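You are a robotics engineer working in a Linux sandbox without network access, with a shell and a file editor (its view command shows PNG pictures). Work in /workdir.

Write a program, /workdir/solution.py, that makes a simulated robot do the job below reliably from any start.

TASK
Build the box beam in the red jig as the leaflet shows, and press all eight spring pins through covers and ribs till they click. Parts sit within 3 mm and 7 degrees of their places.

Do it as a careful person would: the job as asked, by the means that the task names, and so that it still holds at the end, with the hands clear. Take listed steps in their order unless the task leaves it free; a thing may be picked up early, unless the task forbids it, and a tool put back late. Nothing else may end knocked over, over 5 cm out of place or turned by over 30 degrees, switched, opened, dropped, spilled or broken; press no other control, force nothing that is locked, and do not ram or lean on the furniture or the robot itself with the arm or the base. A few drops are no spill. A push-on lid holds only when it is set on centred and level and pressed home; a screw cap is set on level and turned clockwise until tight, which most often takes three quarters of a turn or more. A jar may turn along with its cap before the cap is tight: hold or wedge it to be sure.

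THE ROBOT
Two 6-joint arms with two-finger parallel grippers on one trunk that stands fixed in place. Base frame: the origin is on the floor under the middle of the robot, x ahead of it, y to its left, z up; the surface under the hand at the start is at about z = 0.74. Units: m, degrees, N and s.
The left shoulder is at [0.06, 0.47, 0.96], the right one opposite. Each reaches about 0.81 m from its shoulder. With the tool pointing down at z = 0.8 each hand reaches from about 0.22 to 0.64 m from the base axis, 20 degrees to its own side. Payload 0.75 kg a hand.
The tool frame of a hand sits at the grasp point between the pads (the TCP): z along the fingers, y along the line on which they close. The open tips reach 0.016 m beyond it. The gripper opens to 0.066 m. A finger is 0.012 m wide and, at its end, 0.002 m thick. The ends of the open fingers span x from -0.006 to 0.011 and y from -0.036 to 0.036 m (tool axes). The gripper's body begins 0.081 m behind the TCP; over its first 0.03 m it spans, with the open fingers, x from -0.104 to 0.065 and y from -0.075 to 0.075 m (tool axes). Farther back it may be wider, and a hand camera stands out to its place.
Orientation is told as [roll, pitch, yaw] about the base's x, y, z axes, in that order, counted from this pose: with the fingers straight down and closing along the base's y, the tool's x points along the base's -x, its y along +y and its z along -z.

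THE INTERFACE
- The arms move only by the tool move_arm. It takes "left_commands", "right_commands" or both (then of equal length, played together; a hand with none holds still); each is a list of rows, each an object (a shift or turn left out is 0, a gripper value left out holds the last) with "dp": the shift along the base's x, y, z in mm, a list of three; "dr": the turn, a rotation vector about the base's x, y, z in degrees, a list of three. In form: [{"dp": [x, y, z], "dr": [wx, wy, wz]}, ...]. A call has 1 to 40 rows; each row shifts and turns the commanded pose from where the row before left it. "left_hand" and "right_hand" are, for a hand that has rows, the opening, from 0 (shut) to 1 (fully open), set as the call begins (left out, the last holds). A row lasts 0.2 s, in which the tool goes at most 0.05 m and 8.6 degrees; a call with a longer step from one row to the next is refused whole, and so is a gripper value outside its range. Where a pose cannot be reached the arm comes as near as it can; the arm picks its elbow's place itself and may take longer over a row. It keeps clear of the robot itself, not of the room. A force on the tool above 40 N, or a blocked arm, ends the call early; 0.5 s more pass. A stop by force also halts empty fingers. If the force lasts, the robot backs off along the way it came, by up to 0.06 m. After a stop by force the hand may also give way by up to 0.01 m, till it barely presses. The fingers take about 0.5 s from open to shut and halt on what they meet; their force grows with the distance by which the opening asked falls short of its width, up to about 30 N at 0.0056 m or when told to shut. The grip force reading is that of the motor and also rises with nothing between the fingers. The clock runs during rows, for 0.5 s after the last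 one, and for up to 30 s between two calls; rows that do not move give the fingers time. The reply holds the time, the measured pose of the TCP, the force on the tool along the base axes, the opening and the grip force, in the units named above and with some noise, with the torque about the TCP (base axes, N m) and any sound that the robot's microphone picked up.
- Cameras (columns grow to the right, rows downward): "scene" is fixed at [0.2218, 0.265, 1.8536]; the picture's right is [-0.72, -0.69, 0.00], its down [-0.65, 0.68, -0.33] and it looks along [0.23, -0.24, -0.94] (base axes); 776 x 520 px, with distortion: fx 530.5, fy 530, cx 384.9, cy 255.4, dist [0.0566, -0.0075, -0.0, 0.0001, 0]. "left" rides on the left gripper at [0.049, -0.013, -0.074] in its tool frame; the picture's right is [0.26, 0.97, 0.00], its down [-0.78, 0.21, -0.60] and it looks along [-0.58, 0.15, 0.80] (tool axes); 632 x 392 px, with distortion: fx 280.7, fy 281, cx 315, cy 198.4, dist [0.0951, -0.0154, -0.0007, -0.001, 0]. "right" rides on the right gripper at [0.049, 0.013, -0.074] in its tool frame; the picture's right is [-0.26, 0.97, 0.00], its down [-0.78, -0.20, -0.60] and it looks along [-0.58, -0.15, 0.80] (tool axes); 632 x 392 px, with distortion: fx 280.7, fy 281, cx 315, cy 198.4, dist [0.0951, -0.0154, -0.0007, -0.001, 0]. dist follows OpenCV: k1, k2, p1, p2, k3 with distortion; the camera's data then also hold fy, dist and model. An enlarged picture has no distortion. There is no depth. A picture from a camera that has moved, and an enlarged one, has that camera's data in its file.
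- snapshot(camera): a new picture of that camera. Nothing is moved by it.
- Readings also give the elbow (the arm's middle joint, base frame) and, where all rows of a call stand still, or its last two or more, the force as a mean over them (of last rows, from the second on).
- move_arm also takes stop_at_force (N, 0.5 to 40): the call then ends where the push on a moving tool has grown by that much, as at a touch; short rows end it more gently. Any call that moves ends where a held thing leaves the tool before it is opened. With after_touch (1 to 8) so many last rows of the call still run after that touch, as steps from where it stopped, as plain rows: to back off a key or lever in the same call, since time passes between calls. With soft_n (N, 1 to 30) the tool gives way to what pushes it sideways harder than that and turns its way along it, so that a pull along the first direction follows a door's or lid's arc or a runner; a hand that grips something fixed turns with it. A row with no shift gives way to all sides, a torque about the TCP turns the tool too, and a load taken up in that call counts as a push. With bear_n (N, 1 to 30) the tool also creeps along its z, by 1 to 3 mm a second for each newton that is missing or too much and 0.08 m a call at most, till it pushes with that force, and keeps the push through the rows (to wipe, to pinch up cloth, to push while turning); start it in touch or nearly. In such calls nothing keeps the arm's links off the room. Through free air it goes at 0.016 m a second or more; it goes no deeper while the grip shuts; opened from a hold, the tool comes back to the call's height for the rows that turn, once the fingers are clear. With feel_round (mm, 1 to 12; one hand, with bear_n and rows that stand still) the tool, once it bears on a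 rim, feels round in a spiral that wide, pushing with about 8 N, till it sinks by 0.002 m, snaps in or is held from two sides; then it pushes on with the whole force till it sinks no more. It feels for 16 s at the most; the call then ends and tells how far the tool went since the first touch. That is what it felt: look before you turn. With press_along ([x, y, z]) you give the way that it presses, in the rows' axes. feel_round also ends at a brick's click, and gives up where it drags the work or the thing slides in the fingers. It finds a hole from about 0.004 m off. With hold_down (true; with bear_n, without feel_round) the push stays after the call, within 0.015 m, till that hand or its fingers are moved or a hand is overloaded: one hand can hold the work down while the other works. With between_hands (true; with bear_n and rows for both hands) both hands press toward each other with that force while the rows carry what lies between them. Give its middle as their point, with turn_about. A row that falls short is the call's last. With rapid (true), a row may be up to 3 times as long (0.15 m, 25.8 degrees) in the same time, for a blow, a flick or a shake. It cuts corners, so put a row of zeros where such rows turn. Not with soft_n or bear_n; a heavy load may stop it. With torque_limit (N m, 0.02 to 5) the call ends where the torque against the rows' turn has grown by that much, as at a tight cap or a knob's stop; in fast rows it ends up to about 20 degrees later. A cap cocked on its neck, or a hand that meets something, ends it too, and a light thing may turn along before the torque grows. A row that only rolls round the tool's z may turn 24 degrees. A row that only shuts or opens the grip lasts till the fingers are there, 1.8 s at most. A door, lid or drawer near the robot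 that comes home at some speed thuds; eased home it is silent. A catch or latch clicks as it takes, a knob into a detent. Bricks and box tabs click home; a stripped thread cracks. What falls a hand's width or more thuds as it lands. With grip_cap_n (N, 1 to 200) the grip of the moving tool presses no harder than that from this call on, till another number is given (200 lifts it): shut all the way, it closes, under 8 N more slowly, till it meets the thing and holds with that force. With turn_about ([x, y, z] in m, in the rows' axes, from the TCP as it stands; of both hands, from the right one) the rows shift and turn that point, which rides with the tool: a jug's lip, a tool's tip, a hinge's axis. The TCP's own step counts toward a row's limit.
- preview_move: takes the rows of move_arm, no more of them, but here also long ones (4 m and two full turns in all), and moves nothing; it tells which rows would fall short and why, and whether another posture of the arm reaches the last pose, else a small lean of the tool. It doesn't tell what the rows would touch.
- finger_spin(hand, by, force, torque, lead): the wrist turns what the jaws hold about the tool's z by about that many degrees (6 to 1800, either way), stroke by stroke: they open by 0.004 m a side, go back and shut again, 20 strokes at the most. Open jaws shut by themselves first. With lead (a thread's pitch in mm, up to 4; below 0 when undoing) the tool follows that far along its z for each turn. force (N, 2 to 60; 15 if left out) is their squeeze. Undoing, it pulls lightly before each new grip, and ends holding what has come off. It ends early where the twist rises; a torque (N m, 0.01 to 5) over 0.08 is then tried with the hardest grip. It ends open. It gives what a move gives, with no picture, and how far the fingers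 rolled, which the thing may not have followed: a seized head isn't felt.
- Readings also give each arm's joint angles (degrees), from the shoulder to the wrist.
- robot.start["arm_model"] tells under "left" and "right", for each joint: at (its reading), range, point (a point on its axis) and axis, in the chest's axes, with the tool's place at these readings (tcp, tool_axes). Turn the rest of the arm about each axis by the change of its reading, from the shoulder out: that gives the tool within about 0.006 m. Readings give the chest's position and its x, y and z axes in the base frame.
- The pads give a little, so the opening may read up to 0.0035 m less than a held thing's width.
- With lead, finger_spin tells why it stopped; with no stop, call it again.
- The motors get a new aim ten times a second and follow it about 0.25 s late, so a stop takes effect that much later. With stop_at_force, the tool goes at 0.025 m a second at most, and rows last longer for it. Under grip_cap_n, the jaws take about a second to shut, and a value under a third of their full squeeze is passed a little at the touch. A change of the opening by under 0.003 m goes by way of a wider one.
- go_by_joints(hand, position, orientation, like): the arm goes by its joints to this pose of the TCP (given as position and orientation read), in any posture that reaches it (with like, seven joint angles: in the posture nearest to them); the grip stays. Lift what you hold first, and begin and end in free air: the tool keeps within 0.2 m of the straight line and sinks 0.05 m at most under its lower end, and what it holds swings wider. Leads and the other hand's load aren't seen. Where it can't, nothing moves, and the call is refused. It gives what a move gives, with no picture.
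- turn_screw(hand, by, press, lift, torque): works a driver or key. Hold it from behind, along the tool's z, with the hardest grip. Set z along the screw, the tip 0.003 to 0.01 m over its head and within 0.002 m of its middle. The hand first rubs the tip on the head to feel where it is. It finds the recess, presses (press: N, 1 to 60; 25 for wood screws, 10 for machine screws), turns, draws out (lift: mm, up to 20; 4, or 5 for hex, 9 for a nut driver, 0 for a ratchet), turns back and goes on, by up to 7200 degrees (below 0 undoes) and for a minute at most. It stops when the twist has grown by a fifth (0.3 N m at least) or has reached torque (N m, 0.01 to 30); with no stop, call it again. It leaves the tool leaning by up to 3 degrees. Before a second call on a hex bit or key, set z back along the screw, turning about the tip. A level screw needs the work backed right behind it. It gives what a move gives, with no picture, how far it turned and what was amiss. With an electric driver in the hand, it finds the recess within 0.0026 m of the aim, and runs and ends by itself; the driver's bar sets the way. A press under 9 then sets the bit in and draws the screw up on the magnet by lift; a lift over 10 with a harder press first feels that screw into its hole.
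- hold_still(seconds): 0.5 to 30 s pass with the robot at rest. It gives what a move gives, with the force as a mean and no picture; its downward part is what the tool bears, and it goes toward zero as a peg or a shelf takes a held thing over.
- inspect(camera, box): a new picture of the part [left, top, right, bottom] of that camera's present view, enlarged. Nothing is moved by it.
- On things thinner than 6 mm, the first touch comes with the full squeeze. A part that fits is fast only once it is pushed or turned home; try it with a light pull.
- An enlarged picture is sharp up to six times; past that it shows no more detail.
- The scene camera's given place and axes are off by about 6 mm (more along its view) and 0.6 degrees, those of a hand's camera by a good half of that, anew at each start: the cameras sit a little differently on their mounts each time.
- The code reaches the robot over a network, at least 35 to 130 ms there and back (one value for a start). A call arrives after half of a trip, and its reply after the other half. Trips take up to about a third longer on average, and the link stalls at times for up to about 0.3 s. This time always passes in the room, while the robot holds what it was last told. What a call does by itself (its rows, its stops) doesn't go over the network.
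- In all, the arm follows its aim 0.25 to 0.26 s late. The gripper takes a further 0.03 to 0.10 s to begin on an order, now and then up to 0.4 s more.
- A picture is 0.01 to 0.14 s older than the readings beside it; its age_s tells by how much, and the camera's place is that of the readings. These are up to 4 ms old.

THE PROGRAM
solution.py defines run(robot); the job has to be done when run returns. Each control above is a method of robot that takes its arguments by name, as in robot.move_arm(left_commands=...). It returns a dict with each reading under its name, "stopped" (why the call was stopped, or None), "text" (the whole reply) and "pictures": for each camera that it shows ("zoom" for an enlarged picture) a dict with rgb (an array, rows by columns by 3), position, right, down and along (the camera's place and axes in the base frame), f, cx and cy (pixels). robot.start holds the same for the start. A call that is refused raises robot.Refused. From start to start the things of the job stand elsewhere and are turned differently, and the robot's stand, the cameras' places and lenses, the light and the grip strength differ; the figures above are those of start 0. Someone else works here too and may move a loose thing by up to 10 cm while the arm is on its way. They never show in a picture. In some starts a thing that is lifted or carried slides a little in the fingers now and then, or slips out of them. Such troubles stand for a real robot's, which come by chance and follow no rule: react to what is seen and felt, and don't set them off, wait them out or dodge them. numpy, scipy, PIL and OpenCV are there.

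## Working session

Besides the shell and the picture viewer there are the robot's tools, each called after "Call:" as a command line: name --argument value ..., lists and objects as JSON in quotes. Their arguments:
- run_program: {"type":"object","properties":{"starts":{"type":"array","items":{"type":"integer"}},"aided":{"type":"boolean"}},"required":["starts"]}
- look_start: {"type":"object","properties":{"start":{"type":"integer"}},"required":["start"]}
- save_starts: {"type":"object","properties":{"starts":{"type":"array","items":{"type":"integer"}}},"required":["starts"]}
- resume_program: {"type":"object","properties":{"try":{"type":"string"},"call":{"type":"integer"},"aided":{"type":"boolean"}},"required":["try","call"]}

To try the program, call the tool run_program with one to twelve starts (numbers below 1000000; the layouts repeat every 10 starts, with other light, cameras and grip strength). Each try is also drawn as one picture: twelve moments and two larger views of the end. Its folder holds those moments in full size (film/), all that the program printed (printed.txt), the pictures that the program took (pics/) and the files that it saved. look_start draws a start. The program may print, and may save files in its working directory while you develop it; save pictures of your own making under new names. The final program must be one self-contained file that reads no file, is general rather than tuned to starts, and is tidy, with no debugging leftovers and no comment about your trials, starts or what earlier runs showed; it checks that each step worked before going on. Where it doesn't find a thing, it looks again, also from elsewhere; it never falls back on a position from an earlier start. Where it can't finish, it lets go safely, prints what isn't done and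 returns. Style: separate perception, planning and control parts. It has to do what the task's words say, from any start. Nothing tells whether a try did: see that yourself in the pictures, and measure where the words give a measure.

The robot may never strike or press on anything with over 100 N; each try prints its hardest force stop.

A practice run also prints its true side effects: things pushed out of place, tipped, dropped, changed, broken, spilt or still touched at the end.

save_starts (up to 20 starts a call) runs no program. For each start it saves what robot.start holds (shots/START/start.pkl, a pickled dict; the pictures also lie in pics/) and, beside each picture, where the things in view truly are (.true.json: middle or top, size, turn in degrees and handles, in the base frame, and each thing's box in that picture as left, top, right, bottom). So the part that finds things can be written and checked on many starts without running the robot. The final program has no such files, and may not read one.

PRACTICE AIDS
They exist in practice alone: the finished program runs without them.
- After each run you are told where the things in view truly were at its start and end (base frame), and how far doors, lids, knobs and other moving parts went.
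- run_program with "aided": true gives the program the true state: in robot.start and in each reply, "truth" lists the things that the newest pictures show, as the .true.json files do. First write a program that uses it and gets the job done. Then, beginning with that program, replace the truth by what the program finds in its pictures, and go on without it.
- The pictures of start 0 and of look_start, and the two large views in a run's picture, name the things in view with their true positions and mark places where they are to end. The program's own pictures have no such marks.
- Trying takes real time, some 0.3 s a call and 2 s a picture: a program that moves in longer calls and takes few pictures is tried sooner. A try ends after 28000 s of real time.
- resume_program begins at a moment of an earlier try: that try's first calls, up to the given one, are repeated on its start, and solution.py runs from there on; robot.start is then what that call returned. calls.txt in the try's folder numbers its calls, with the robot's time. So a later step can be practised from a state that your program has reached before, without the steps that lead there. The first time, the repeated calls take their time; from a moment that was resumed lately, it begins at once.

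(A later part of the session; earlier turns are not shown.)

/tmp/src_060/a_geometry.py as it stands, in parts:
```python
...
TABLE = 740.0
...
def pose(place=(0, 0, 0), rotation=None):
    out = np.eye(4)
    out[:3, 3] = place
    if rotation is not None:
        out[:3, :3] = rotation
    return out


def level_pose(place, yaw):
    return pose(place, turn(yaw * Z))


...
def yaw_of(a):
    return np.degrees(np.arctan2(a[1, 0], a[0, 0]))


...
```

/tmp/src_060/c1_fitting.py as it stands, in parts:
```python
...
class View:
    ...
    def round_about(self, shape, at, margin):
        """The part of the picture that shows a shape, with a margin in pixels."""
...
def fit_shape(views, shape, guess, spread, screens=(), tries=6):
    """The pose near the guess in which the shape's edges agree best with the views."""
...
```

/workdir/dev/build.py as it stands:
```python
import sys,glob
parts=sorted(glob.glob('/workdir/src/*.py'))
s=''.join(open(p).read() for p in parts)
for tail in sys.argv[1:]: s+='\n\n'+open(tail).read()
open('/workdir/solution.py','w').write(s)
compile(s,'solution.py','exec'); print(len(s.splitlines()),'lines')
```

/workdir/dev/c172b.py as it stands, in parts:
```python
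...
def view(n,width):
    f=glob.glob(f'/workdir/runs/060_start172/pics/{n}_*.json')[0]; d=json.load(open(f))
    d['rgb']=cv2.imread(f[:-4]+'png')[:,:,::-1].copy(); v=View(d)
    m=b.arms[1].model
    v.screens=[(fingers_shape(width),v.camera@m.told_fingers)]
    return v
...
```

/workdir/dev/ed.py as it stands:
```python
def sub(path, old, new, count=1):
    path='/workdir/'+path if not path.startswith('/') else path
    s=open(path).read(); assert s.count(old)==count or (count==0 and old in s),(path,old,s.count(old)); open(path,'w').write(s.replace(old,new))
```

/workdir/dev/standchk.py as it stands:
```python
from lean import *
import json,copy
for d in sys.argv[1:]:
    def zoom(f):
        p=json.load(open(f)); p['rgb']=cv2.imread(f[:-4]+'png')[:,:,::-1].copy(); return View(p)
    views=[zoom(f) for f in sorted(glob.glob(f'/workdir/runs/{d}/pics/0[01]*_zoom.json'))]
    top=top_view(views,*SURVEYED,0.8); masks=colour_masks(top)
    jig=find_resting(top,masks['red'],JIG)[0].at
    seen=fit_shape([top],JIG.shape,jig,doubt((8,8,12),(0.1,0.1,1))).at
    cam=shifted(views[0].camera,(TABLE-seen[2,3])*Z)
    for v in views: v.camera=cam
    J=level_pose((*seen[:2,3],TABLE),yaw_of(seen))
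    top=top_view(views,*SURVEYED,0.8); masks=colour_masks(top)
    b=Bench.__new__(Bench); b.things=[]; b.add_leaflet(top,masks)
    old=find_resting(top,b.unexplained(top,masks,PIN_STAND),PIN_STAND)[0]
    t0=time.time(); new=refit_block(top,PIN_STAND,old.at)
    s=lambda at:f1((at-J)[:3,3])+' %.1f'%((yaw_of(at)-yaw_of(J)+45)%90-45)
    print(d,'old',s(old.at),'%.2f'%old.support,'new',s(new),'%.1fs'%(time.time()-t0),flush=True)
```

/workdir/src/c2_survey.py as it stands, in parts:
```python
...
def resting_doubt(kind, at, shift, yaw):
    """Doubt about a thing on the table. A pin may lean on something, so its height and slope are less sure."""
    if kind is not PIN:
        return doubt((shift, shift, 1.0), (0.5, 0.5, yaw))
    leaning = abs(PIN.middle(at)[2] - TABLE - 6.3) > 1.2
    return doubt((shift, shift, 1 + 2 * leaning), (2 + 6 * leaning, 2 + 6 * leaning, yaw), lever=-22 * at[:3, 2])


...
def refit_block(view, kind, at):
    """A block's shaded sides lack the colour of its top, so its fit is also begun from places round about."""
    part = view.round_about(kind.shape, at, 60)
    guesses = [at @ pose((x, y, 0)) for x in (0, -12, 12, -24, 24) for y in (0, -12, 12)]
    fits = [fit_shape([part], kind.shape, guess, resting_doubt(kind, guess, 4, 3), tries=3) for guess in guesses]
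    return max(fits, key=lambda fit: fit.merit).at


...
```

```bash
cd /workdir; python3 - <<'E'
import sys; sys.path.insert(0,'dev')
from ed import sub
sub('src/c2_survey.py','''    part = view.round_about(kind.shape, at, 60)
    guesses = [at @ pose((x, y, 0)) for x in (0, -12, 12, -24, 24) for y in (0, -12, 12)]
    fits = [fit_shape([part], kind.shape, guess, resting_doubt(kind, guess, 4, 3), tries=3) for guess in guesses]
''','''    part, level = view.round_about(kind.shape, at, 60), level_pose((*at[:2, 3], TABLE), yaw_of(at))
    guesses = [level @ pose((x, y, 0)) for x in range(-32, 33, 8) for y in (-10, 0, 10)]
    fits = [fit_shape([part], kind.shape, guess, resting_doubt(kind, guess, 4, 3), tries=3) for guess in guesses]
''')
E
cd runs; A=$(ls -d 060_* | tr '\n' ' '); B=$(ls -d 058_* | tr '\n' ' '); cd ../dev; (timeout 250 python3 -u standchk.py $A > /tmp/sa.txt 2>&1 &  timeout 250 python3 -u standchk.py $B > /tmp/sb.txt 2>&1; wait); cat /tmp/sa.txt /tmp/sb.txt; sed -n 198,260p ../src/c1_fitting.py
```

```text
060_start166 old [30.9 -279.9 0.2] -0.0 0.88 new [30.9 -279.9 0.2] -0.0 2.4s
060_start167 old [25.6 -279.7 -0.5] 0.1 0.87 new [25.8 -279.9 -1.0] 0.0 2.5s
060_start169 old [32.5 -279.6 0.1] 0.2 0.88 new [32.3 -279.7 0.5] 0.2 2.0s
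060_start170 old [36.1 -281.6 -0.9] -0.1 0.85 new [35.2 -279.9 0.5] -0.0 3.0s
060_start171 old [28.5 -279.9 -0.1] -0.0 0.88 new [28.7 -280.2 -0.7] -0.0 2.3s
060_start172 old [31.6 -307.5 0.1] 0.5 0.44 new [30.5 -284.8 2.4] 0.1 2.5s
060_start173 old [34.2 -280.3 0.3] 0.0 0.80 new [33.9 -279.9 1.0] 0.0 2.2s
060_start174 old [29.9 -279.5 -0.3] 0.0 0.89 new [30.1 -279.7 -0.8] 0.0 2.4s
060_start176 old [24.8 -278.0 -1.2] -0.2 0.83 new [24.9 -278.1 -1.5] -0.2 2.6s
060_start177 old [28.5 -278.4 -0.7] -0.1 0.89 new [28.7 -278.7 -1.2] -0.1 2.4s
060_start178 old [32.7 -279.7 0.3] 0.2 0.88 new [32.3 -279.4 1.0] 0.2 2.9s
060_start185 old [28.5 -279.8 -0.2] 0.0 0.86 new [28.5 -279.9 -0.3] 0.0 1.9s
058_start156 old [29.5 -281.3 0.6] -0.0 0.84 new [29.4 -281.1 0.9] 0.0 2.5s
058_start157 old [29.5 -279.6 0.3] 0.1 0.86 new [29.7 -279.9 -0.2] 0.0 2.5s
058_start158 old [28.2 -279.8 -0.2] -0.1 0.87 new [28.5 -280.1 -0.8] -0.2 2.2s
058_start159 old [28.1 -279.8 -0.4] -0.0 0.87 new [27.8 -279.6 0.2] 0.0 2.3s
058_start160 old [32.4 -278.6 -0.3] -0.1 0.83 new [32.5 -278.7 -0.6] -0.1 2.1s
058_start161 old [29.9 -279.6 0.3] -0.0 0.84 new [29.8 -279.6 0.3] -0.0 2.5s
058_start162 old [32.5 -279.6 0.2] -0.1 0.88 new [32.4 -279.5 0.5] -0.1 2.7s
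058_start163 old [30.1 -281.9 0.8] 0.2 0.87 new [29.9 -281.7 1.3] 0.2 2.3s
058_start164 old [30.8 -279.8 0.1] 0.0 0.87 new [30.5 -279.6 0.6] 0.1 2.7s
058_start165 old [26.5 -279.3 -0.5] -0.1 0.84 new [26.6 -279.3 -0.6] -0.1 2.4s
058_start168 old [31.6 -279.8 -0.2] -0.0 0.88 new [31.7 -280.0 -0.6] -0.0 2.6s
058_start175 old [27.1 -279.7 -0.4] -0.1 0.88 new [27.4 -280.0 -1.0] -0.2 3.2s
def refine(traces, at, guess, spread, reaches):
    """Pulls the traced edges onto the pictures' edges, within ever smaller reaches (pixels)."""
    prior = np.linalg.inv(spread)
    for reach in reaches:
        normal_matrix, pull = prior.copy(), prior @ gap(at, guess)
        found, total = np.zeros((3, 3)), 0.5 * np.eye(3)
        for trace in traces:
            pixels, normal, change = trace.linearise(at)
            offset, strength = trace.match(pixels, normal, reach)
            rows = np.einsum("ni,nij->nj", normal, change)
            weight = trace.weight * strength / (1 + (offset / (0.7 * reach)) ** 2) * (0.25 / max(1.0, reach / 1.5))
            normal_matrix += (rows.T * weight) @ rows
            pull += rows.T @ (weight * offset)
            shifts = rows[:, :3] / np.maximum(np.linalg.norm(rows[:, :3], axis=1, keepdims=True), 1e-9)
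            found += (shifts.T * trace.weight * strength * np.exp(-0.5 * (offset / 1.2) ** 2)) @ shifts
            total += (shifts.T * trace.weight) @ shifts
        at = nudged(at, np.linalg.solve(normal_matrix, pull))
    support, spare = np.trace(found) / np.trace(total), 0.01 * np.trace(total) * np.eye(3)
    firmness = np.linalg.eigvals(np.linalg.solve(total + spare, found + support * (spare + 0.5 * np.eye(3)))).real.min()
    return Fit(at, np.linalg.inv(normal_matrix), support, firmness, np.trace(total))


def likely_nudges(traces, at, spread, many):
    """Searches the doubt round a pose from coarse to fine; gives the best distinct nudges."""
    random = np.random.default_rng(1)
    root = np.linalg.cholesky(spread)
    probes = []
    for trace in traces:
        pixels, normal, change = trace.linearise(at)
        some = random.permutation(len(pixels))[:220]
        bins = np.rint(np.arctan2(normal[some, 1], normal[some, 0]) / np.pi * View.DIRECTIONS).astype(int)
        probes.append((trace.view, pixels[some].astype(np.float32), bins % View.DIRECTIONS,
                       (change[some] @ root).astype(np.float32), trace.weight[some] * len(pixels) / len(some)))
    moves = np.concatenate([p[3].reshape(-1, 6) for p in probes])
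    gains, modes = np.linalg.eigh(2 * moves.T.astype(float) @ moves / len(moves))
    gains = np.sqrt(np.maximum(gains, 1e-9))

    def scores(draws, shrink):
        total = np.zeros(len(draws))
        for view, pixels, bins, change, weight in probes:
            maps = view.edge_maps(shrink)
            cells = (pixels[:, :, None] + change @ draws.T.astype(np.float32)) / shrink + 1
            column = np.clip(cells[:, 0], 0, maps.shape[2] - 1).astype(np.int32)
            row = np.clip(cells[:, 1], 0, maps.shape[1] - 1).astype(np.int32)
            total += weight @ maps.ravel()[(bins[:, None] * maps.shape[1] + row) * maps.shape[2] + column]
        return total / sum(p[4].sum() for p in probes) * (1 - 0.006 * (draws ** 2).sum(1))

    def distinct(draws, score, apart, most):
        places, chosen = draws @ modes * gains, []
        score = score.copy()
        while len(chosen) < most and score.max() > -1e8:
            chosen.append(score.argmax())
            score[np.linalg.norm(places - places[chosen[-1]], axis=1) < apart] = -1e9
        return draws[chosen]

    shrink = next((s for s in (2, 4, 8) if np.prod(np.maximum(3 * gains / s, 1)) < 12000), 16)
    draws = np.vstack([np.zeros(6), 1.2 * random.standard_normal((4000, 6))])
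    for _ in range(2):
        best = distinct(draws, scores(draws, shrink), 1.5 * shrink, 24)
        jitter = random.standard_normal((len(best), 50, 6)) * np.minimum(0.6 * shrink / gains, 0.6)
        draws = np.vstack([best, (best[:, None] + jitter @ modes.T).reshape(-1, 6)])
    while shrink > 2:
        shrink //= 2
```

```bash
cd /workdir; python3 dev/build.py; cp -r src /tmp/src_061; cp solution.py /tmp/solution_061.py; awk 'length>120' solution.py | wc -l; python3 -c "import solution; print('ok')"; ls runs | grep -E 'start(179|18[0-9]|19[0-9])$'
```

```text
3100 lines
0
ok
060_start185
```

Call:
run_program --starts '[179,180,181,182,183,184,195,186,187,188,189,190]'

```text
start 179: the program ran to its end; ended at 2142 s after 994 calls; force stops 0; side effects: none; picture: runs/061_start179/film.png
truly, at the start (base frame, m): notched channel middle [0.43, 0.003, 0.763], turned -91.0 degrees; flanged rib middle [0.335, 0.25, 0.759], turned 172.0 degrees; flanged rib middle [0.551, 0.401, 0.759], turned 100.0 degrees; flanged rib middle [0.708, 0.134, 0.759], turned -164.0 degrees; flanged rib middle [0.438, 0.419, 0.759], turned 165.0 degrees; baffle plate middle [0.595, 0.33, 0.779], turned -90.0 degrees; baffle plate middle [0.595, 0.29, 0.779], turned -90.0 degrees; baffle plate middle [0.595, 0.25, 0.779], turned -90.0 degrees; hat cover middle [0.328, -0.219, 0.748], turned -91.0 degrees; hat cover middle [0.438, -0.237, 0.748], turned 113.0 degrees; spring pin middle [0.65, -0.228, 0.746], turned 49.0 degrees; spring pin middle [0.679, -0.443, 0.746], turned -152.0 degrees; spring pin middle [0.356, -0.377, 0.746], turned -179.0 degrees; spring pin middle [0.648, -0.061, 0.746], turned 153.0 degrees; spring pin middle [0.432, -0.395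, 0.746], turned -77.0 degrees; spring pin middle [0.346, 0.046, 0.746], turned -84.0 degrees
truly, at the end (base frame, m): notched channel middle [0.555, 0.01, 0.773], turned -90.0 degrees; flanged rib middle [0.555, 0.104, 0.771], turned -90.0 degrees; flanged rib middle [0.555, -0.023, 0.771], turned -90.0 degrees; flanged rib middle [0.555, -0.085, 0.771], turned 90.0 degrees; baffle plate middle [0.555, -0.118, 0.785], turned 90.0 degrees; baffle plate middle [0.555, 0.01, 0.785], turned -90.0 degrees; baffle plate middle [0.556, 0.137, 0.785], turned -90.0 degrees; hat cover middle [0.555, 0.073, 0.798], turned -90.0 degrees; hat cover middle [0.555, -0.054, 0.798], turned -90.0 degrees; spring pin middle [0.538, -0.084, 0.803], turned 119.0 degrees; spring pin middle [0.571, -0.084, 0.803], turned 94.0 degrees; spring pin middle [0.539, 0.103, 0.803], turned 129.0 degrees; spring pin middle [0.572, 0.103, 0.803], turned 104.0 degrees; spring pin middle [0.572, -0.024, 0.803], turned 69.0 degrees; spring pin middle [0.571, 0.043, 0.803], turned 113.0 degrees; spring pin middle [0.538, 0.043, 0.803], turned 136.0 degrees
the pin has slid in the fingers
the pin has slid in the fingers
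the pin has slid in the fingers
the pin has slid in the fingers
the pin doesn't go in
the pin has slid in the fingers
the pin isn't home
The beam is built and all eight pins are home.

start 180: the program ran to its end; ended at 1933 s after 880 calls; force stops 0; side effects: none; picture: runs/061_start180/film.png
truly, at the start (base frame, m): notched channel middle [0.418, 0.064, 0.763], turned -90.0 degrees; flanged rib middle [0.489, 0.151, 0.759], turned -4.0 degrees; flanged rib middle [0.442, 0.263, 0.759], turned -121.0 degrees; flanged rib middle [0.501, 0.557, 0.759], turned -164.0 degrees; flanged rib middle [0.336, 0.299, 0.759], turned 74.0 degrees; baffle plate middle [0.595, 0.43, 0.779], turned -90.0 degrees; baffle plate middle [0.595, 0.39, 0.779], turned -90.0 degrees; baffle plate middle [0.595, 0.35, 0.779], turned -90.0 degrees; hat cover middle [0.352, -0.183, 0.748], turned -13.0 degrees; hat cover middle [0.468, -0.162, 0.748], turned -97.0 degrees; spring pin middle [0.413, -0.269, 0.746], turned -16.0 degrees; spring pin middle [0.327, 0.208, 0.746], turned 57.0 degrees; spring pin middle [0.601, -0.31, 0.746], turned 121.0 degrees; spring pin middle [0.369, -0.1, 0.746], turned -81.0 degrees; spring pin middle [0.478, -0.28, 0.746], turned -67.0 degrees; spring pin middle [0.474, 0.043, 0.746], turned 170.0 degrees
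truly, at the end (base frame, m): notched channel middle [0.555, 0.11, 0.773], turned -90.0 degrees; flanged rib middle [0.555, 0.016, 0.771], turned 90.0 degrees; flanged rib middle [0.555, 0.144, 0.771], turned 90.0 degrees; baffle plate middle [0.555, -0.018, 0.785], turned 90.0 degrees; baffle plate middle [0.556, 0.111, 0.785], turned -90.0 degrees; baffle plate middle [0.555, 0.239, 0.785], turned -90.0 degrees; hat cover middle [0.555, 0.175, 0.798], turned 90.0 degrees; hat cover middle [0.555, 0.046, 0.798], turned 90.0 degrees; spring pin middle [0.571, 0.145, 0.803], turned 88.0 degrees; spring pin middle [0.571, 0.204, 0.803], turned 70.0 degrees; spring pin middle [0.571, 0.017, 0.803], turned 77.0 degrees; spring pin middle [0.538, 0.145, 0.803], turned 98.0 degrees; spring pin middle [0.538, 0.204, 0.803], turned 118.0 degrees; spring pin middle [0.538, 0.017, 0.803], turned -26.0 degrees; spring pin middle [0.572, 0.077, 0.803], turned 106.0 degrees; spring pin middle [0.685, 0.046, 0.746], turned -129.0 degrees
the fingers shut to 1 mm on the pin
the pin is not seen in the fingers
no hand gets at the pin
no hand gets at the pin
no hand gets at the pin
no hand gets at the pin
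no hand gets at the pin
Not done: pin

start 181: the program ran to its end; ended at 1748 s after 825 calls; force stops 0; side effects: none; picture: runs/061_start181/film.png
truly, at the start (base frame, m): notched channel middle [0.409, 0.086, 0.763], turned 93.0 degrees; flanged rib middle [0.609, 0.102, 0.759], turned -9.0 degrees; flanged rib middle [0.663, 0.263, 0.759], turned -86.0 degrees; flanged rib middle [0.638, 0.185, 0.759], turned -18.0 degrees; flanged rib middle [0.389, 0.315, 0.759], turned -66.0 degrees; baffle plate middle [0.545, 0.33, 0.779], turned -90.0 degrees; baffle plate middle [0.545, 0.29, 0.779], turned -90.0 degrees; baffle plate middle [0.545, 0.25, 0.779], turned -90.0 degrees; hat cover middle [0.674, -0.314, 0.748], turned 42.0 degrees; hat cover middle [0.626, -0.079, 0.748], turned 102.0 degrees; spring pin middle [0.398, -0.255, 0.746], turned -31.0 degrees; spring pin middle [0.325, -0.301, 0.746], turned 120.0 degrees; spring pin middle [0.523, -0.183, 0.746], turned -101.0 degrees; spring pin middle [0.277, -0.172, 0.746], turned 118.0 degrees; spring pin middle [0.321, -0.018, 0.746], turned 91.0 degrees; spring pin middle [0.436, -0.108, 0.746], turned 10.0 degrees
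truly, at the end (base frame, m): notched channel middle [0.505, 0.01, 0.773], turned 90.0 degrees; flanged rib middle [0.505, 0.105, 0.771], turned -90.0 degrees; flanged rib middle [0.505, -0.023, 0.771], turned -90.0 degrees; flanged rib middle [0.505, 0.043, 0.771], turned 90.0 degrees; baffle plate middle [0.504, -0.118, 0.785], turned 90.0 degrees; baffle plate middle [0.505, 0.01, 0.785], turned -90.0 degrees; baffle plate middle [0.505, 0.138, 0.785], turned -90.0 degrees; hat cover middle [0.505, 0.074, 0.798], turned 90.0 degrees; hat cover middle [0.504, -0.054, 0.798], turned 90.0 degrees; spring pin middle [0.521, -0.084, 0.803], turned 62.0 degrees; spring pin middle [0.521, 0.044, 0.803], turned 107.0 degrees; spring pin middle [0.488, -0.084, 0.803], turned 147.0 degrees; spring pin middle [0.489, 0.104, 0.803], turned 114.0 degrees; spring pin middle [0.521, -0.024, 0.803], turned 53.0 degrees; spring pin middle [0.488, -0.024, 0.803], turned 178.0 degrees; spring pin middle [0.522, 0.104, 0.803], turned 94.0 degrees
the fingers shut to 55 mm on the rib
the pin has slid in the fingers
The beam is built and all eight pins are home.

start 182: the program ran to its end; ended at 1554 s after 701 calls; force stops 0; side effects: none; picture: runs/061_start182/film.png
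truly, at the start (base frame, m): notched channel middle [0.361, 0.056, 0.763], turned -92.0 degrees; flanged rib middle [0.353, 0.348, 0.759], turned 74.0 degrees; flanged rib middle [0.272, 0.064, 0.759], turned -168.0 degrees; flanged rib middle [0.282, 0.24, 0.759], turned -38.0 degrees; flanged rib middle [0.409, 0.283, 0.759], turned 154.0 degrees; baffle plate middle [0.545, 0.28, 0.779], turned -90.0 degrees; baffle plate middle [0.545, 0.24, 0.779], turned -90.0 degrees; baffle plate middle [0.545, 0.2, 0.779], turned -90.0 degrees; hat cover middle [0.331, -0.393, 0.748], turned 42.0 degrees; hat cover middle [0.443, -0.352, 0.748], turned -96.0 degrees; spring pin middle [0.581, -0.224, 0.746], turned -110.0 degrees; spring pin middle [0.688, -0.272, 0.746], turned -158.0 degrees; spring pin middle [0.583, -0.359, 0.746], turned 164.0 degrees; spring pin middle [0.39, -0.145, 0.746], turned -93.0 degrees; spring pin middle [0.603, -0.076, 0.746], turned -159.0 degrees; spring pin middle [0.354, -0.239, 0.746], turned -173.0 degrees
truly, at the end (base frame, m): notched channel middle [0.505, -0.04, 0.773], turned -90.0 degrees; flanged rib middle [0.505, -0.073, 0.771], turned -90.0 degrees; flanged rib middle [0.505, -0.135, 0.771], turned 90.0 degrees; flanged rib middle [0.505, -0.007, 0.771], turned 90.0 degrees; baffle plate middle [0.505, -0.167, 0.785], turned 90.0 degrees; baffle plate middle [0.505, -0.04, 0.785], turned -90.0 degrees; baffle plate middle [0.506, 0.088, 0.785], turned -90.0 degrees; hat cover middle [0.505, -0.104, 0.798], turned -90.0 degrees; hat cover middle [0.505, 0.025, 0.798], turned 90.0 degrees; spring pin middle [0.488, -0.074, 0.803], turned 92.0 degrees; spring pin middle [0.489, -0.134, 0.804], turned 90.0 degrees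; spring pin middle [0.521, -0.074, 0.803], turned 124.0 degrees; spring pin middle [0.521, -0.134, 0.803], turned 113.0 degrees; spring pin middle [0.521, -0.006, 0.803], turned 104.0 degrees; spring pin middle [0.521, 0.054, 0.803], turned 135.0 degrees; spring pin middle [0.488, 0.054, 0.803], turned 79.0 degrees
the right arm's move ended early: stopped in row 7 (right hand): the held thing left the tool; the commanded pose is now the measured one
The beam is built and all eight pins are home.

start 183: the program ran to its end; ended at 2336 s after 1041 calls; force stops 0; side effects: none; picture: runs/061_start183/film.png
truly, at the start (base frame, m): notched channel middle [0.371, 0.101, 0.763], turned -85.0 degrees; flanged rib middle [0.397, 0.305, 0.759], turned 89.0 degrees; flanged rib middle [0.673, 0.198, 0.759], turned 102.0 degrees; flanged rib middle [0.646, 0.109, 0.759], turned -174.0 degrees; flanged rib middle [0.646, 0.323, 0.759], turned 137.0 degrees; baffle plate middle [0.545, 0.33, 0.779], turned -90.0 degrees; baffle plate middle [0.545, 0.29, 0.779], turned -90.0 degrees; baffle plate middle [0.545, 0.25, 0.779], turned -90.0 degrees; hat cover middle [0.272, -0.063, 0.748], turned 104.0 degrees; hat cover middle [0.42, -0.283, 0.748], turned -84.0 degrees; spring pin middle [0.749, -0.328, 0.746], turned 135.0 degrees; spring pin middle [0.292, -0.328, 0.746], turned -161.0 degrees; spring pin middle [0.325, -0.166, 0.746], turned 103.0 degrees; spring pin middle [0.332, -0.26, 0.746], turned -110.0 degrees; spring pin middle [0.41, -0.165, 0.746], turned -19.0 degrees; spring pin middle [0.626, -0.193, 0.746], turned -118.0 degrees
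truly, at the end (base frame, m): notched channel middle [0.505, 0.01, 0.773], turned -90.0 degrees; flanged rib middle [0.505, 0.105, 0.771], turned -90.0 degrees; baffle plate middle [0.504, -0.119, 0.785], turned 90.0 degrees; baffle plate middle [0.505, 0.01, 0.785], turned -90.0 degrees; baffle plate middle [0.504, 0.138, 0.785], turned -90.0 degrees; hat cover middle [0.504, 0.073, 0.798], turned -90.0 degrees; hat cover middle [0.505, -0.055, 0.798], turned 90.0 degrees; spring pin middle [0.749, -0.328, 0.746], turned 135.0 degrees; spring pin middle [0.348, 0.197, 0.746], turned 91.0 degrees; spring pin middle [0.521, 0.104, 0.803], turned 69.0 degrees; spring pin middle [0.524, 0.032, 0.798], turned 2.0 degrees; spring pin middle [0.376, 0.307, 0.746], turned 88.0 degrees; spring pin middle [0.626, -0.193, 0.746], turned -118.0 degrees; spring pin middle [0.411, -0.083, 0.746], turned 101.0 degrees; spring pin middle [0.66, -0.328, 0.746], turned -75.0 degrees; orange rivet box middle [0.41, -0.865, 0.754], turned -4.0 degrees
the left arm's move ended early: stopped in row 21 (left hand): the held thing left the tool; the commanded pose is now the measured one
the right arm's move ended early: stopped in row 9 (right hand): the held thing left the tool; the commanded pose is now the measured one
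the pin doesn't go in
the pin is not seen in its place
the pin has slid in the fingers
the pin has slid in the fingers
the pin is not seen in the fingers
the fingers stall as they push the pin
the fingers stall as they push the pin
no hand gets at the pin
the pin has slid in the fingers
the pin has slid in the fingers
the pin has slid in the fingers
the pin has slid in the fingers
the pin has slid in the fingers
Not done: pin, pin, pin, pin, pin, pin, pin

start 184: the program ran to its end; ended at 1849 s after 814 calls; force stops 0; side effects: none; picture: runs/061_start184/film.png
truly, at the start (base frame, m): notched channel middle [0.363, -0.03, 0.763], turned -90.0 degrees; flanged rib middle [0.487, 0.373, 0.759], turned -161.0 degrees; flanged rib middle [0.58, 0.161, 0.759], turned -80.0 degrees; flanged rib middle [0.346, 0.185, 0.759], turned -153.0 degrees; flanged rib middle [0.415, 0.194, 0.759], turned -79.0 degrees; baffle plate middle [0.545, 0.28, 0.779], turned -90.0 degrees; baffle plate middle [0.545, 0.24, 0.779], turned -90.0 degrees; baffle plate middle [0.545, 0.2, 0.779], turned -90.0 degrees; hat cover middle [0.283, -0.149, 0.748], turned 80.0 degrees; hat cover middle [0.426, -0.259, 0.748], turned 163.0 degrees; spring pin middle [0.661, -0.401, 0.746], turned -98.0 degrees; spring pin middle [0.423, -0.065, 0.746], turned 170.0 degrees; spring pin middle [0.507, -0.406, 0.746], turned -90.0 degrees; spring pin middle [0.274, -0.403, 0.746], turned -152.0 degrees; spring pin middle [0.438, -0.118, 0.75], turned -63.0 degrees; spring pin middle [0.435, -0.177, 0.746], turned -3.0 degrees
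truly, at the end (base frame, m): notched channel middle [0.505, -0.04, 0.773], turned -90.0 degrees; baffle plate middle [0.505, -0.168, 0.785], turned 90.0 degrees; baffle plate middle [0.506, -0.04, 0.785], turned 90.0 degrees; baffle plate middle [0.506, 0.088, 0.785], turned -90.0 degrees; hat cover middle [0.506, 0.024, 0.798], turned 90.0 degrees; hat cover middle [0.506, -0.104, 0.798], turned 90.0 degrees; spring pin middle [0.522, 0.054, 0.803], turned 111.0 degrees; spring pin middle [0.488, -0.134, 0.803], turned 57.0 degrees; spring pin middle [0.489, -0.074, 0.803], turned 59.0 degrees; spring pin middle [0.522, -0.006, 0.803], turned 141.0 degrees; spring pin middle [0.521, -0.134, 0.803], turned 93.0 degrees; spring pin middle [0.522, -0.074, 0.803], turned -178.0 degrees; spring pin middle [0.489, 0.054, 0.803], turned 81.0 degrees; spring pin middle [0.489, -0.006, 0.803], turned 109.0 degrees; spacer sleeve middle [0.382, 0.809, 0.769], turned -90.0 degrees; orange rivet box middle [0.41, -0.915, 0.754], turned -4.0 degrees
the fingers shut to 0 mm on the pin
The beam is built and all eight pins are home.

start 195: the program ran to its end; ended at 1795 s after 845 calls; force stops 0; side effects: none; picture: runs/061_start195/film.png
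truly, at the start (base frame, m): notched channel middle [0.378, -0.001, 0.763], turned 94.0 degrees; flanged rib middle [0.364, 0.207, 0.759], turned -17.0 degrees; flanged rib middle [0.375, 0.382, 0.759], turned 89.0 degrees; flanged rib middle [0.458, 0.429, 0.759], turned -146.0 degrees; flanged rib middle [0.666, 0.227, 0.759], turned -126.0 degrees; baffle plate middle [0.545, 0.38, 0.779], turned -90.0 degrees; baffle plate middle [0.545, 0.34, 0.779], turned -90.0 degrees; baffle plate middle [0.545, 0.3, 0.779], turned -90.0 degrees; hat cover middle [0.36, -0.292, 0.748], turned 118.0 degrees; hat cover middle [0.493, -0.366, 0.748], turned -8.0 degrees; spring pin middle [0.627, -0.06, 0.746], turned -172.0 degrees; spring pin middle [0.625, 0.085, 0.746], turned -41.0 degrees; spring pin middle [0.27, 0.052, 0.746], turned 42.0 degrees; spring pin middle [0.407, -0.194, 0.746], turned 87.0 degrees; spring pin middle [0.673, -0.129, 0.746], turned 168.0 degrees; spring pin middle [0.442, -0.119, 0.746], turned -159.0 degrees
truly, at the end (base frame, m): notched channel middle [0.505, 0.06, 0.773], turned 90.0 degrees; flanged rib middle [0.505, 0.093, 0.771], turned 90.0 degrees; flanged rib middle [0.505, 0.027, 0.771], turned -90.0 degrees; baffle plate middle [0.505, -0.068, 0.785], turned 90.0 degrees; baffle plate middle [0.506, 0.06, 0.785], turned -90.0 degrees; baffle plate middle [0.505, 0.189, 0.785], turned -90.0 degrees; hat cover middle [0.505, 0.125, 0.798], turned 90.0 degrees; hat cover middle [0.505, -0.003, 0.798], turned -90.0 degrees; spring pin middle [0.522, 0.094, 0.803], turned 142.0 degrees; spring pin middle [0.521, 0.155, 0.803], turned 83.0 degrees; spring pin middle [0.489, 0.094, 0.803], turned 109.0 degrees; spring pin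 middle [0.521, -0.034, 0.803], turned 130.0 degrees; spring pin middle [0.488, 0.154, 0.803], turned 141.0 degrees; spring pin middle [0.488, -0.034, 0.802], turned 111.0 degrees; spring pin middle [0.521, 0.026, 0.803], turned 68.0 degrees; spring pin middle [0.488, 0.027, 0.803], turned 92.0 degrees
the rib has slid in the fingers
the rib is held up, 15 mm short
the rib is not seen in the fingers
The beam is built and all eight pins are home.

start 186: the program ran to its end; ended at 2501 s after 1049 calls; force stops 0; side effects: none; picture: runs/061_start186/film.png
truly, at the start (base frame, m): notched channel middle [0.421, 0.097, 0.763], turned -91.0 degrees; flanged rib middle [0.328, 0.014, 0.759], turned -114.0 degrees; flanged rib middle [0.715, 0.336, 0.759], turned 87.0 degrees; flanged rib middle [0.454, 0.294, 0.759], turned 56.0 degrees; flanged rib middle [0.35, 0.309, 0.759], turned -123.0 degrees; baffle plate middle [0.595, 0.43, 0.779], turned -90.0 degrees; baffle plate middle [0.595, 0.39, 0.779], turned -90.0 degrees; baffle plate middle [0.595, 0.35, 0.779], turned -90.0 degrees; hat cover middle [0.362, -0.21, 0.748], turned 16.0 degrees; hat cover middle [0.484, -0.269, 0.748], turned -75.0 degrees; spring pin middle [0.628, 0.052, 0.746], turned 158.0 degrees; spring pin middle [0.685, -0.289, 0.746], turned 38.0 degrees; spring pin middle [0.291, -0.113, 0.746], turned -73.0 degrees; spring pin middle [0.461, -0.149, 0.746], turned 20.0 degrees; spring pin middle [0.49, 0.089, 0.746], turned -167.0 degrees; spring pin middle [0.493, -0.092, 0.746], turned 72.0 degrees
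truly, at the end (base frame, m): notched channel middle [0.555, 0.11, 0.773], turned -90.0 degrees; flanged rib middle [0.555, 0.143, 0.771], turned 90.0 degrees; flanged rib middle [0.555, 0.015, 0.771], turned 90.0 degrees; flanged rib middle [0.555, 0.077, 0.771], turned -89.0 degrees; baffle plate middle [0.555, -0.018, 0.785], turned 90.0 degrees; baffle plate middle [0.555, 0.11, 0.785], turned -90.0 degrees; baffle plate middle [0.555, 0.238, 0.785], turned -90.0 degrees; hat cover middle [0.555, 0.045, 0.798], turned 90.0 degrees; hat cover middle [0.554, 0.174, 0.798], turned 90.0 degrees; spring pin middle [0.571, 0.204, 0.803], turned 172.0 degrees; spring pin middle [0.539, 0.015, 0.803], turned 107.0 degrees; spring pin middle [0.571, 0.076, 0.803], turned 69.0 degrees; spring pin middle [0.571, 0.144, 0.803], turned 122.0 degrees; spring pin middle [0.538, 0.076, 0.803], turned 88.0 degrees; spring pin middle [0.538, 0.143, 0.803], turned 88.0 degrees; spring pin middle [0.538, 0.204, 0.803], turned 103.0 degrees
the rib is not seen in the fingers
the left arm's move ended early: stopped in row 2 (left hand): the held thing left the tool; the commanded pose is now the measured one
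the left arm's move ended early: stopped in row 11 (left hand): the held thing left the tool; the commanded pose is now the measured one
the rib is held up, 12 mm short
the left arm's move ended early: stopped in row 8 (left hand): the held thing left the tool; the commanded pose is now the measured one
the baffle is not seen in the fingers
the left arm's move ended early: stopped in row 1 (left hand): the held thing left the tool; the commanded pose is now the measured one
The beam is built and all eight pins are home.

start 187: the program ran to its end; ended at 1932 s after 868 calls; force stops 0; side effects: none; picture: runs/061_start187/film.png
truly, at the start (base frame, m): notched channel middle [0.375, -0.029, 0.763], turned -98.0 degrees; flanged rib middle [0.527, 0.137, 0.759], turned 7.0 degrees; flanged rib middle [0.565, 0.305, 0.759], turned -76.0 degrees; flanged rib middle [0.511, 0.253, 0.759], turned -78.0 degrees; flanged rib middle [0.431, 0.302, 0.759], turned -103.0 degrees; baffle plate middle [0.595, 0.23, 0.779], turned -90.0 degrees; baffle plate middle [0.595, 0.19, 0.779], turned -90.0 degrees; baffle plate middle [0.595, 0.15, 0.779], turned -90.0 degrees; hat cover middle [0.382, -0.383, 0.748], turned -84.0 degrees; hat cover middle [0.457, -0.34, 0.748], turned -86.0 degrees; spring pin middle [0.366, -0.258, 0.746], turned 22.0 degrees; spring pin middle [0.479, -0.065, 0.749], turned -92.0 degrees; spring pin middle [0.319, -0.203, 0.746], turned 7.0 degrees; spring pin middle [0.529, -0.278, 0.746], turned -114.0 degrees; spring pin middle [0.627, -0.214, 0.748], turned -85.0 degrees; spring pin middle [0.78, -0.43, 0.746], turned 29.0 degrees
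truly, at the end (base frame, m): notched channel middle [0.555, -0.09, 0.773], turned -90.0 degrees; flanged rib middle [0.555, -0.185, 0.771], turned 90.0 degrees; flanged rib middle [0.555, -0.057, 0.771], turned 90.0 degrees; flanged rib middle [0.555, 0.005, 0.771], turned -90.0 degrees; flanged rib middle [0.555, -0.123, 0.771], turned -90.0 degrees; baffle plate middle [0.555, -0.218, 0.785], turned 90.0 degrees; baffle plate middle [0.556, -0.09, 0.785], turned 90.0 degrees; baffle plate middle [0.555, 0.038, 0.785], turned -90.0 degrees; hat cover middle [0.555, -0.154, 0.798], turned -90.0 degrees; hat cover middle [0.555, -0.025, 0.798], turned 90.0 degrees; spring pin middle [0.571, 0.004, 0.803], turned 104.0 degrees; spring pin middle [0.538, 0.004, 0.803], turned 88.0 degrees; spring pin middle [0.572, -0.056, 0.803], turned 57.0 degrees; spring pin middle [0.572, -0.184, 0.803], turned -66.0 degrees; spring pin middle [0.538, -0.184, 0.803], turned 63.0 degrees; spring pin middle [0.802, -0.419, 0.746], turned -150.0 degrees
the fingers shut to 0 mm on the pin
the right arm's move ended early: stopped in row 8 (right hand): the held thing left the tool; the commanded pose is now the measured one
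no hand gets at the pin
no hand gets at the pin
no hand gets at the pin
no hand gets at the pin
no hand gets at the pin
Not done: pin

start 188: the program ran to its end; ended at 2181 s after 990 calls; force stops 5, the hardest at 40 N; side effects: none; picture: runs/061_start188/film.png
truly, at the start (base frame, m): notched channel middle [0.386, 0.0, 0.763], turned -112.0 degrees; flanged rib middle [0.437, 0.316, 0.759], turned 82.0 degrees; flanged rib middle [0.655, 0.202, 0.759], turned -165.0 degrees; flanged rib middle [0.595, 0.433, 0.759], turned -33.0 degrees; flanged rib middle [0.424, 0.249, 0.759], turned 12.0 degrees; baffle plate middle [0.595, 0.33, 0.779], turned -90.0 degrees; baffle plate middle [0.595, 0.29, 0.779], turned -90.0 degrees; baffle plate middle [0.595, 0.25, 0.779], turned -90.0 degrees; hat cover middle [0.34, -0.399, 0.748], turned -93.0 degrees; hat cover middle [0.443, -0.237, 0.748], turned 2.0 degrees; spring pin middle [0.642, -0.052, 0.746], turned -118.0 degrees; spring pin middle [0.516, -0.159, 0.755], turned -3.0 degrees; spring pin middle [0.656, -0.125, 0.746], turned 134.0 degrees; spring pin middle [0.334, -0.28, 0.746], turned -144.0 degrees; spring pin middle [0.496, 0.074, 0.755], turned -82.0 degrees; spring pin middle [0.593, -0.422, 0.746], turned 92.0 degrees
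truly, at the end (base frame, m): notched channel middle [0.555, 0.01, 0.773], turned -90.0 degrees; flanged rib middle [0.556, -0.084, 0.771], turned 90.0 degrees; baffle plate middle [0.556, -0.118, 0.785], turned 90.0 degrees; baffle plate middle [0.555, 0.01, 0.785], turned -90.0 degrees; baffle plate middle [0.556, 0.138, 0.785], turned -90.0 degrees; hat cover middle [0.556, -0.053, 0.798], turned 90.0 degrees; hat cover middle [0.556, 0.074, 0.798], turned -90.0 degrees; spring pin middle [0.572, 0.104, 0.803], turned 141.0 degrees; spring pin middle [0.572, -0.023, 0.803], turned 104.0 degrees; spring pin middle [0.572, 0.044, 0.803], turned 92.0 degrees; spring pin middle [0.539, 0.104, 0.803], turned 120.0 degrees; spring pin middle [0.539, -0.083, 0.803], turned 88.0 degrees; spring pin middle [0.572, -0.083, 0.803], turned 57.0 degrees; spring pin middle [0.539, 0.044, 0.802], turned 112.0 degrees; spring pin middle [0.539, -0.023, 0.803], turned 69.0 degrees
the right arm's move ended early: stopped in row 8 (right hand): the force on the tool passed its limit at 40 N (the readings are from after the stop); the commanded pose is now the measured one
the right arm's move ended early: stopped in row 7 (right hand): the force on the tool passed its limit at 40 N (the readings are from after the stop); the commanded pose is now the measured one
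the right arm's move ended early: stopped in row 7 (right hand): the force on the tool passed its limit at 40 N (the readings are from after the stop); the commanded pose is now the measured one
the right arm's move ended early: stopped in row 8 (right hand): the force on the tool passed its limit at 40 N (the readings are from after the stop); the commanded pose is now the measured one
the right arm's move ended early: stopped in row 7 (right hand): the force on the tool passed its limit at 40 N (the readings are from after the stop); the commanded pose is now the measured one
the rib is not where it was
the rib is held up, 25 mm short
the rib is held up, 25 mm short
the rib has slid in the fingers
the rib is held up, 25 mm short
the rib is held up, 26 mm short
the rib has slid in the fingers
the rib is held up, 25 mm short
The beam is built and all eight pins are home.

start 189: the program ran to its end; ended at 1663 s after 746 calls; force stops 0; side effects: none; picture: runs/061_start189/film.png
truly, at the start (base frame, m): notched channel middle [0.43, 0.003, 0.763], turned -91.0 degrees; flanged rib middle [0.335, 0.25, 0.759], turned 172.0 degrees; flanged rib middle [0.551, 0.401, 0.759], turned 100.0 degrees; flanged rib middle [0.708, 0.134, 0.759], turned -164.0 degrees; flanged rib middle [0.438, 0.419, 0.759], turned 165.0 degrees; baffle plate middle [0.595, 0.33, 0.779], turned -90.0 degrees; baffle plate middle [0.595, 0.29, 0.779], turned -90.0 degrees; baffle plate middle [0.595, 0.25, 0.779], turned -90.0 degrees; hat cover middle [0.328, -0.219, 0.748], turned -91.0 degrees; hat cover middle [0.438, -0.237, 0.748], turned 113.0 degrees; spring pin middle [0.65, -0.228, 0.746], turned 49.0 degrees; spring pin middle [0.679, -0.443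, 0.746], turned -152.0 degrees; spring pin middle [0.356, -0.377, 0.746], turned -179.0 degrees; spring pin middle [0.648, -0.061, 0.746], turned 153.0 degrees; spring pin middle [0.432, -0.395, 0.746], turned -77.0 degrees; spring pin middle [0.346, 0.046, 0.746], turned -84.0 degrees
truly, at the end (base frame, m): notched channel middle [0.555, 0.01, 0.773], turned -90.0 degrees; flanged rib middle [0.555, 0.043, 0.771], turned 90.0 degrees; flanged rib middle [0.555, -0.023, 0.771], turned -90.0 degrees; flanged rib middle [0.555, -0.085, 0.771], turned 90.0 degrees; baffle plate middle [0.555, -0.118, 0.785], turned 90.0 degrees; baffle plate middle [0.555, 0.01, 0.785], turned -90.0 degrees; baffle plate middle [0.555, 0.138, 0.785], turned -90.0 degrees; hat cover middle [0.555, 0.074, 0.798], turned -90.0 degrees; hat cover middle [0.556, -0.054, 0.798], turned -90.0 degrees; spring pin middle [0.539, -0.084, 0.803], turned 129.0 degrees; spring pin middle [0.538, 0.044, 0.803], turned 100.0 degrees; spring pin middle [0.539, 0.104, 0.803], turned 130.0 degrees; spring pin middle [0.572, 0.104, 0.802], turned 122.0 degrees; spring pin middle [0.572, -0.024, 0.803], turned 34.0 degrees; spring pin middle [0.571, 0.044, 0.803], turned 89.0 degrees; spring pin middle [0.572, -0.084, 0.803], turned 60.0 degrees
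the cover has slid in the fingers
the pin is not where it was
The beam is built and all eight pins are home.

start 190: the program ran to its end; ended at 2412 s after 1168 calls; force stops 0; side effects: none; picture: runs/061_start190/film.png
truly, at the start (base frame, m): notched channel middle [0.418, 0.064, 0.763], turned -90.0 degrees; flanged rib middle [0.489, 0.151, 0.759], turned -4.0 degrees; flanged rib middle [0.442, 0.263, 0.759], turned -121.0 degrees; flanged rib middle [0.501, 0.557, 0.759], turned -164.0 degrees; flanged rib middle [0.336, 0.299, 0.759], turned 74.0 degrees; baffle plate middle [0.595, 0.43, 0.779], turned -90.0 degrees; baffle plate middle [0.595, 0.39, 0.779], turned -90.0 degrees; baffle plate middle [0.595, 0.35, 0.779], turned -90.0 degrees; hat cover middle [0.352, -0.183, 0.748], turned -13.0 degrees; hat cover middle [0.468, -0.162, 0.748], turned -97.0 degrees; spring pin middle [0.413, -0.269, 0.746], turned -16.0 degrees; spring pin middle [0.327, 0.208, 0.746], turned 57.0 degrees; spring pin middle [0.601, -0.31, 0.746], turned 121.0 degrees; spring pin middle [0.369, -0.1, 0.746], turned -81.0 degrees; spring pin middle [0.478, -0.28, 0.746], turned -67.0 degrees; spring pin middle [0.474, 0.043, 0.746], turned 170.0 degrees
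truly, at the end (base frame, m): notched channel middle [0.555, 0.11, 0.773], turned -90.0 degrees; flanged rib middle [0.555, 0.077, 0.771], turned -90.0 degrees; flanged rib middle [0.555, 0.143, 0.771], turned 90.0 degrees; flanged rib middle [0.555, 0.205, 0.771], turned -90.0 degrees; baffle plate middle [0.555, 0.11, 0.785], turned -90.0 degrees; baffle plate middle [0.555, -0.018, 0.785], turned 90.0 degrees; baffle plate middle [0.555, 0.238, 0.785], turned -90.0 degrees; hat cover middle [0.555, 0.174, 0.798], turned 90.0 degrees; hat cover middle [0.555, 0.046, 0.798], turned 90.0 degrees; spring pin middle [0.539, 0.144, 0.803], turned 102.0 degrees; spring pin middle [0.571, 0.144, 0.803], turned 67.0 degrees; spring pin middle [0.538, 0.016, 0.803], turned 80.0 degrees; spring pin middle [0.571, 0.076, 0.802], turned 124.0 degrees; spring pin middle [0.538, 0.204, 0.803], turned 100.0 degrees; spring pin middle [0.571, 0.016, 0.803], turned -57.0 degrees; spring pin middle [0.538, 0.076, 0.803], turned 65.0 degrees
the fingers shut to 0 mm on the baffle
the fingers don't get down beside the pin, 13 mm short
the fingers don't get down beside the pin, 13 mm short
the fingers don't get down beside the pin, 13 mm short
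the fingers don't get down beside the pin, 13 mm short
the fingers don't get down beside the pin, 13 mm short
the fingers don't get down beside the pin, 14 mm short
the fingers don't get down beside the pin, 13 mm short
the fingers don't get down beside the pin, 13 mm short
the fingers don't get down beside the pin, 13 mm short
the fingers don't get down beside the pin, 13 mm short
the fingers don't get down beside the pin, 13 mm short
The beam is built and all eight pins are home.
```

```bash
cd /workdir; for k in 180 183 187 188; do echo "=== $k"; cat runs/061_start$k/printed.txt | head -60; done
```

```text
=== 180
the fingers shut to 1 mm on the pin
the pin is not seen in the fingers
no hand gets at the pin
no hand gets at the pin
no hand gets at the pin
no hand gets at the pin
no hand gets at the pin
Not done: pin
=== 183
the left arm's move ended early: stopped in row 21 (left hand): the held thing left the tool; the commanded pose is now the measured one
the right arm's move ended early: stopped in row 9 (right hand): the held thing left the tool; the commanded pose is now the measured one
the pin doesn't go in
the pin is not seen in its place
the pin has slid in the fingers
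the pin has slid in the fingers
the pin is not seen in the fingers
the fingers stall as they push the pin
the fingers stall as they push the pin
no hand gets at the pin
the pin has slid in the fingers
the pin has slid in the fingers
the pin has slid in the fingers
the pin has slid in the fingers
the pin has slid in the fingers
Not done: pin, pin, pin, pin, pin, pin, pin
=== 187
the fingers shut to 0 mm on the pin
the right arm's move ended early: stopped in row 8 (right hand): the held thing left the tool; the commanded pose is now the measured one
no hand gets at the pin
no hand gets at the pin
no hand gets at the pin
no hand gets at the pin
no hand gets at the pin
Not done: pin
=== 188
the right arm's move ended early: stopped in row 8 (right hand): the force on the tool passed its limit at 40 N (the readings are from after the stop); the commanded pose is now the measured one
the right arm's move ended early: stopped in row 7 (right hand): the force on the tool passed its limit at 40 N (the readings are from after the stop); the commanded pose is now the measured one
the right arm's move ended early: stopped in row 7 (right hand): the force on the tool passed its limit at 40 N (the readings are from after the stop); the commanded pose is now the measured one
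the right arm's move ended early: stopped in row 8 (right hand): the force on the tool passed its limit at 40 N (the readings are from after the stop); the commanded pose is now the measured one
the right arm's move ended early: stopped in row 7 (right hand): the force on the tool passed its limit at 40 N (the readings are from after the stop); the commanded pose is now the measured one
the rib is not where it was
the rib is held up, 25 mm short
the rib is held up, 25 mm short
the rib has slid in the fingers
the rib is held up, 25 mm short
the rib is held up, 26 mm short
the rib has slid in the fingers
the rib is held up, 25 mm short
The beam is built and all eight pins are home.
```

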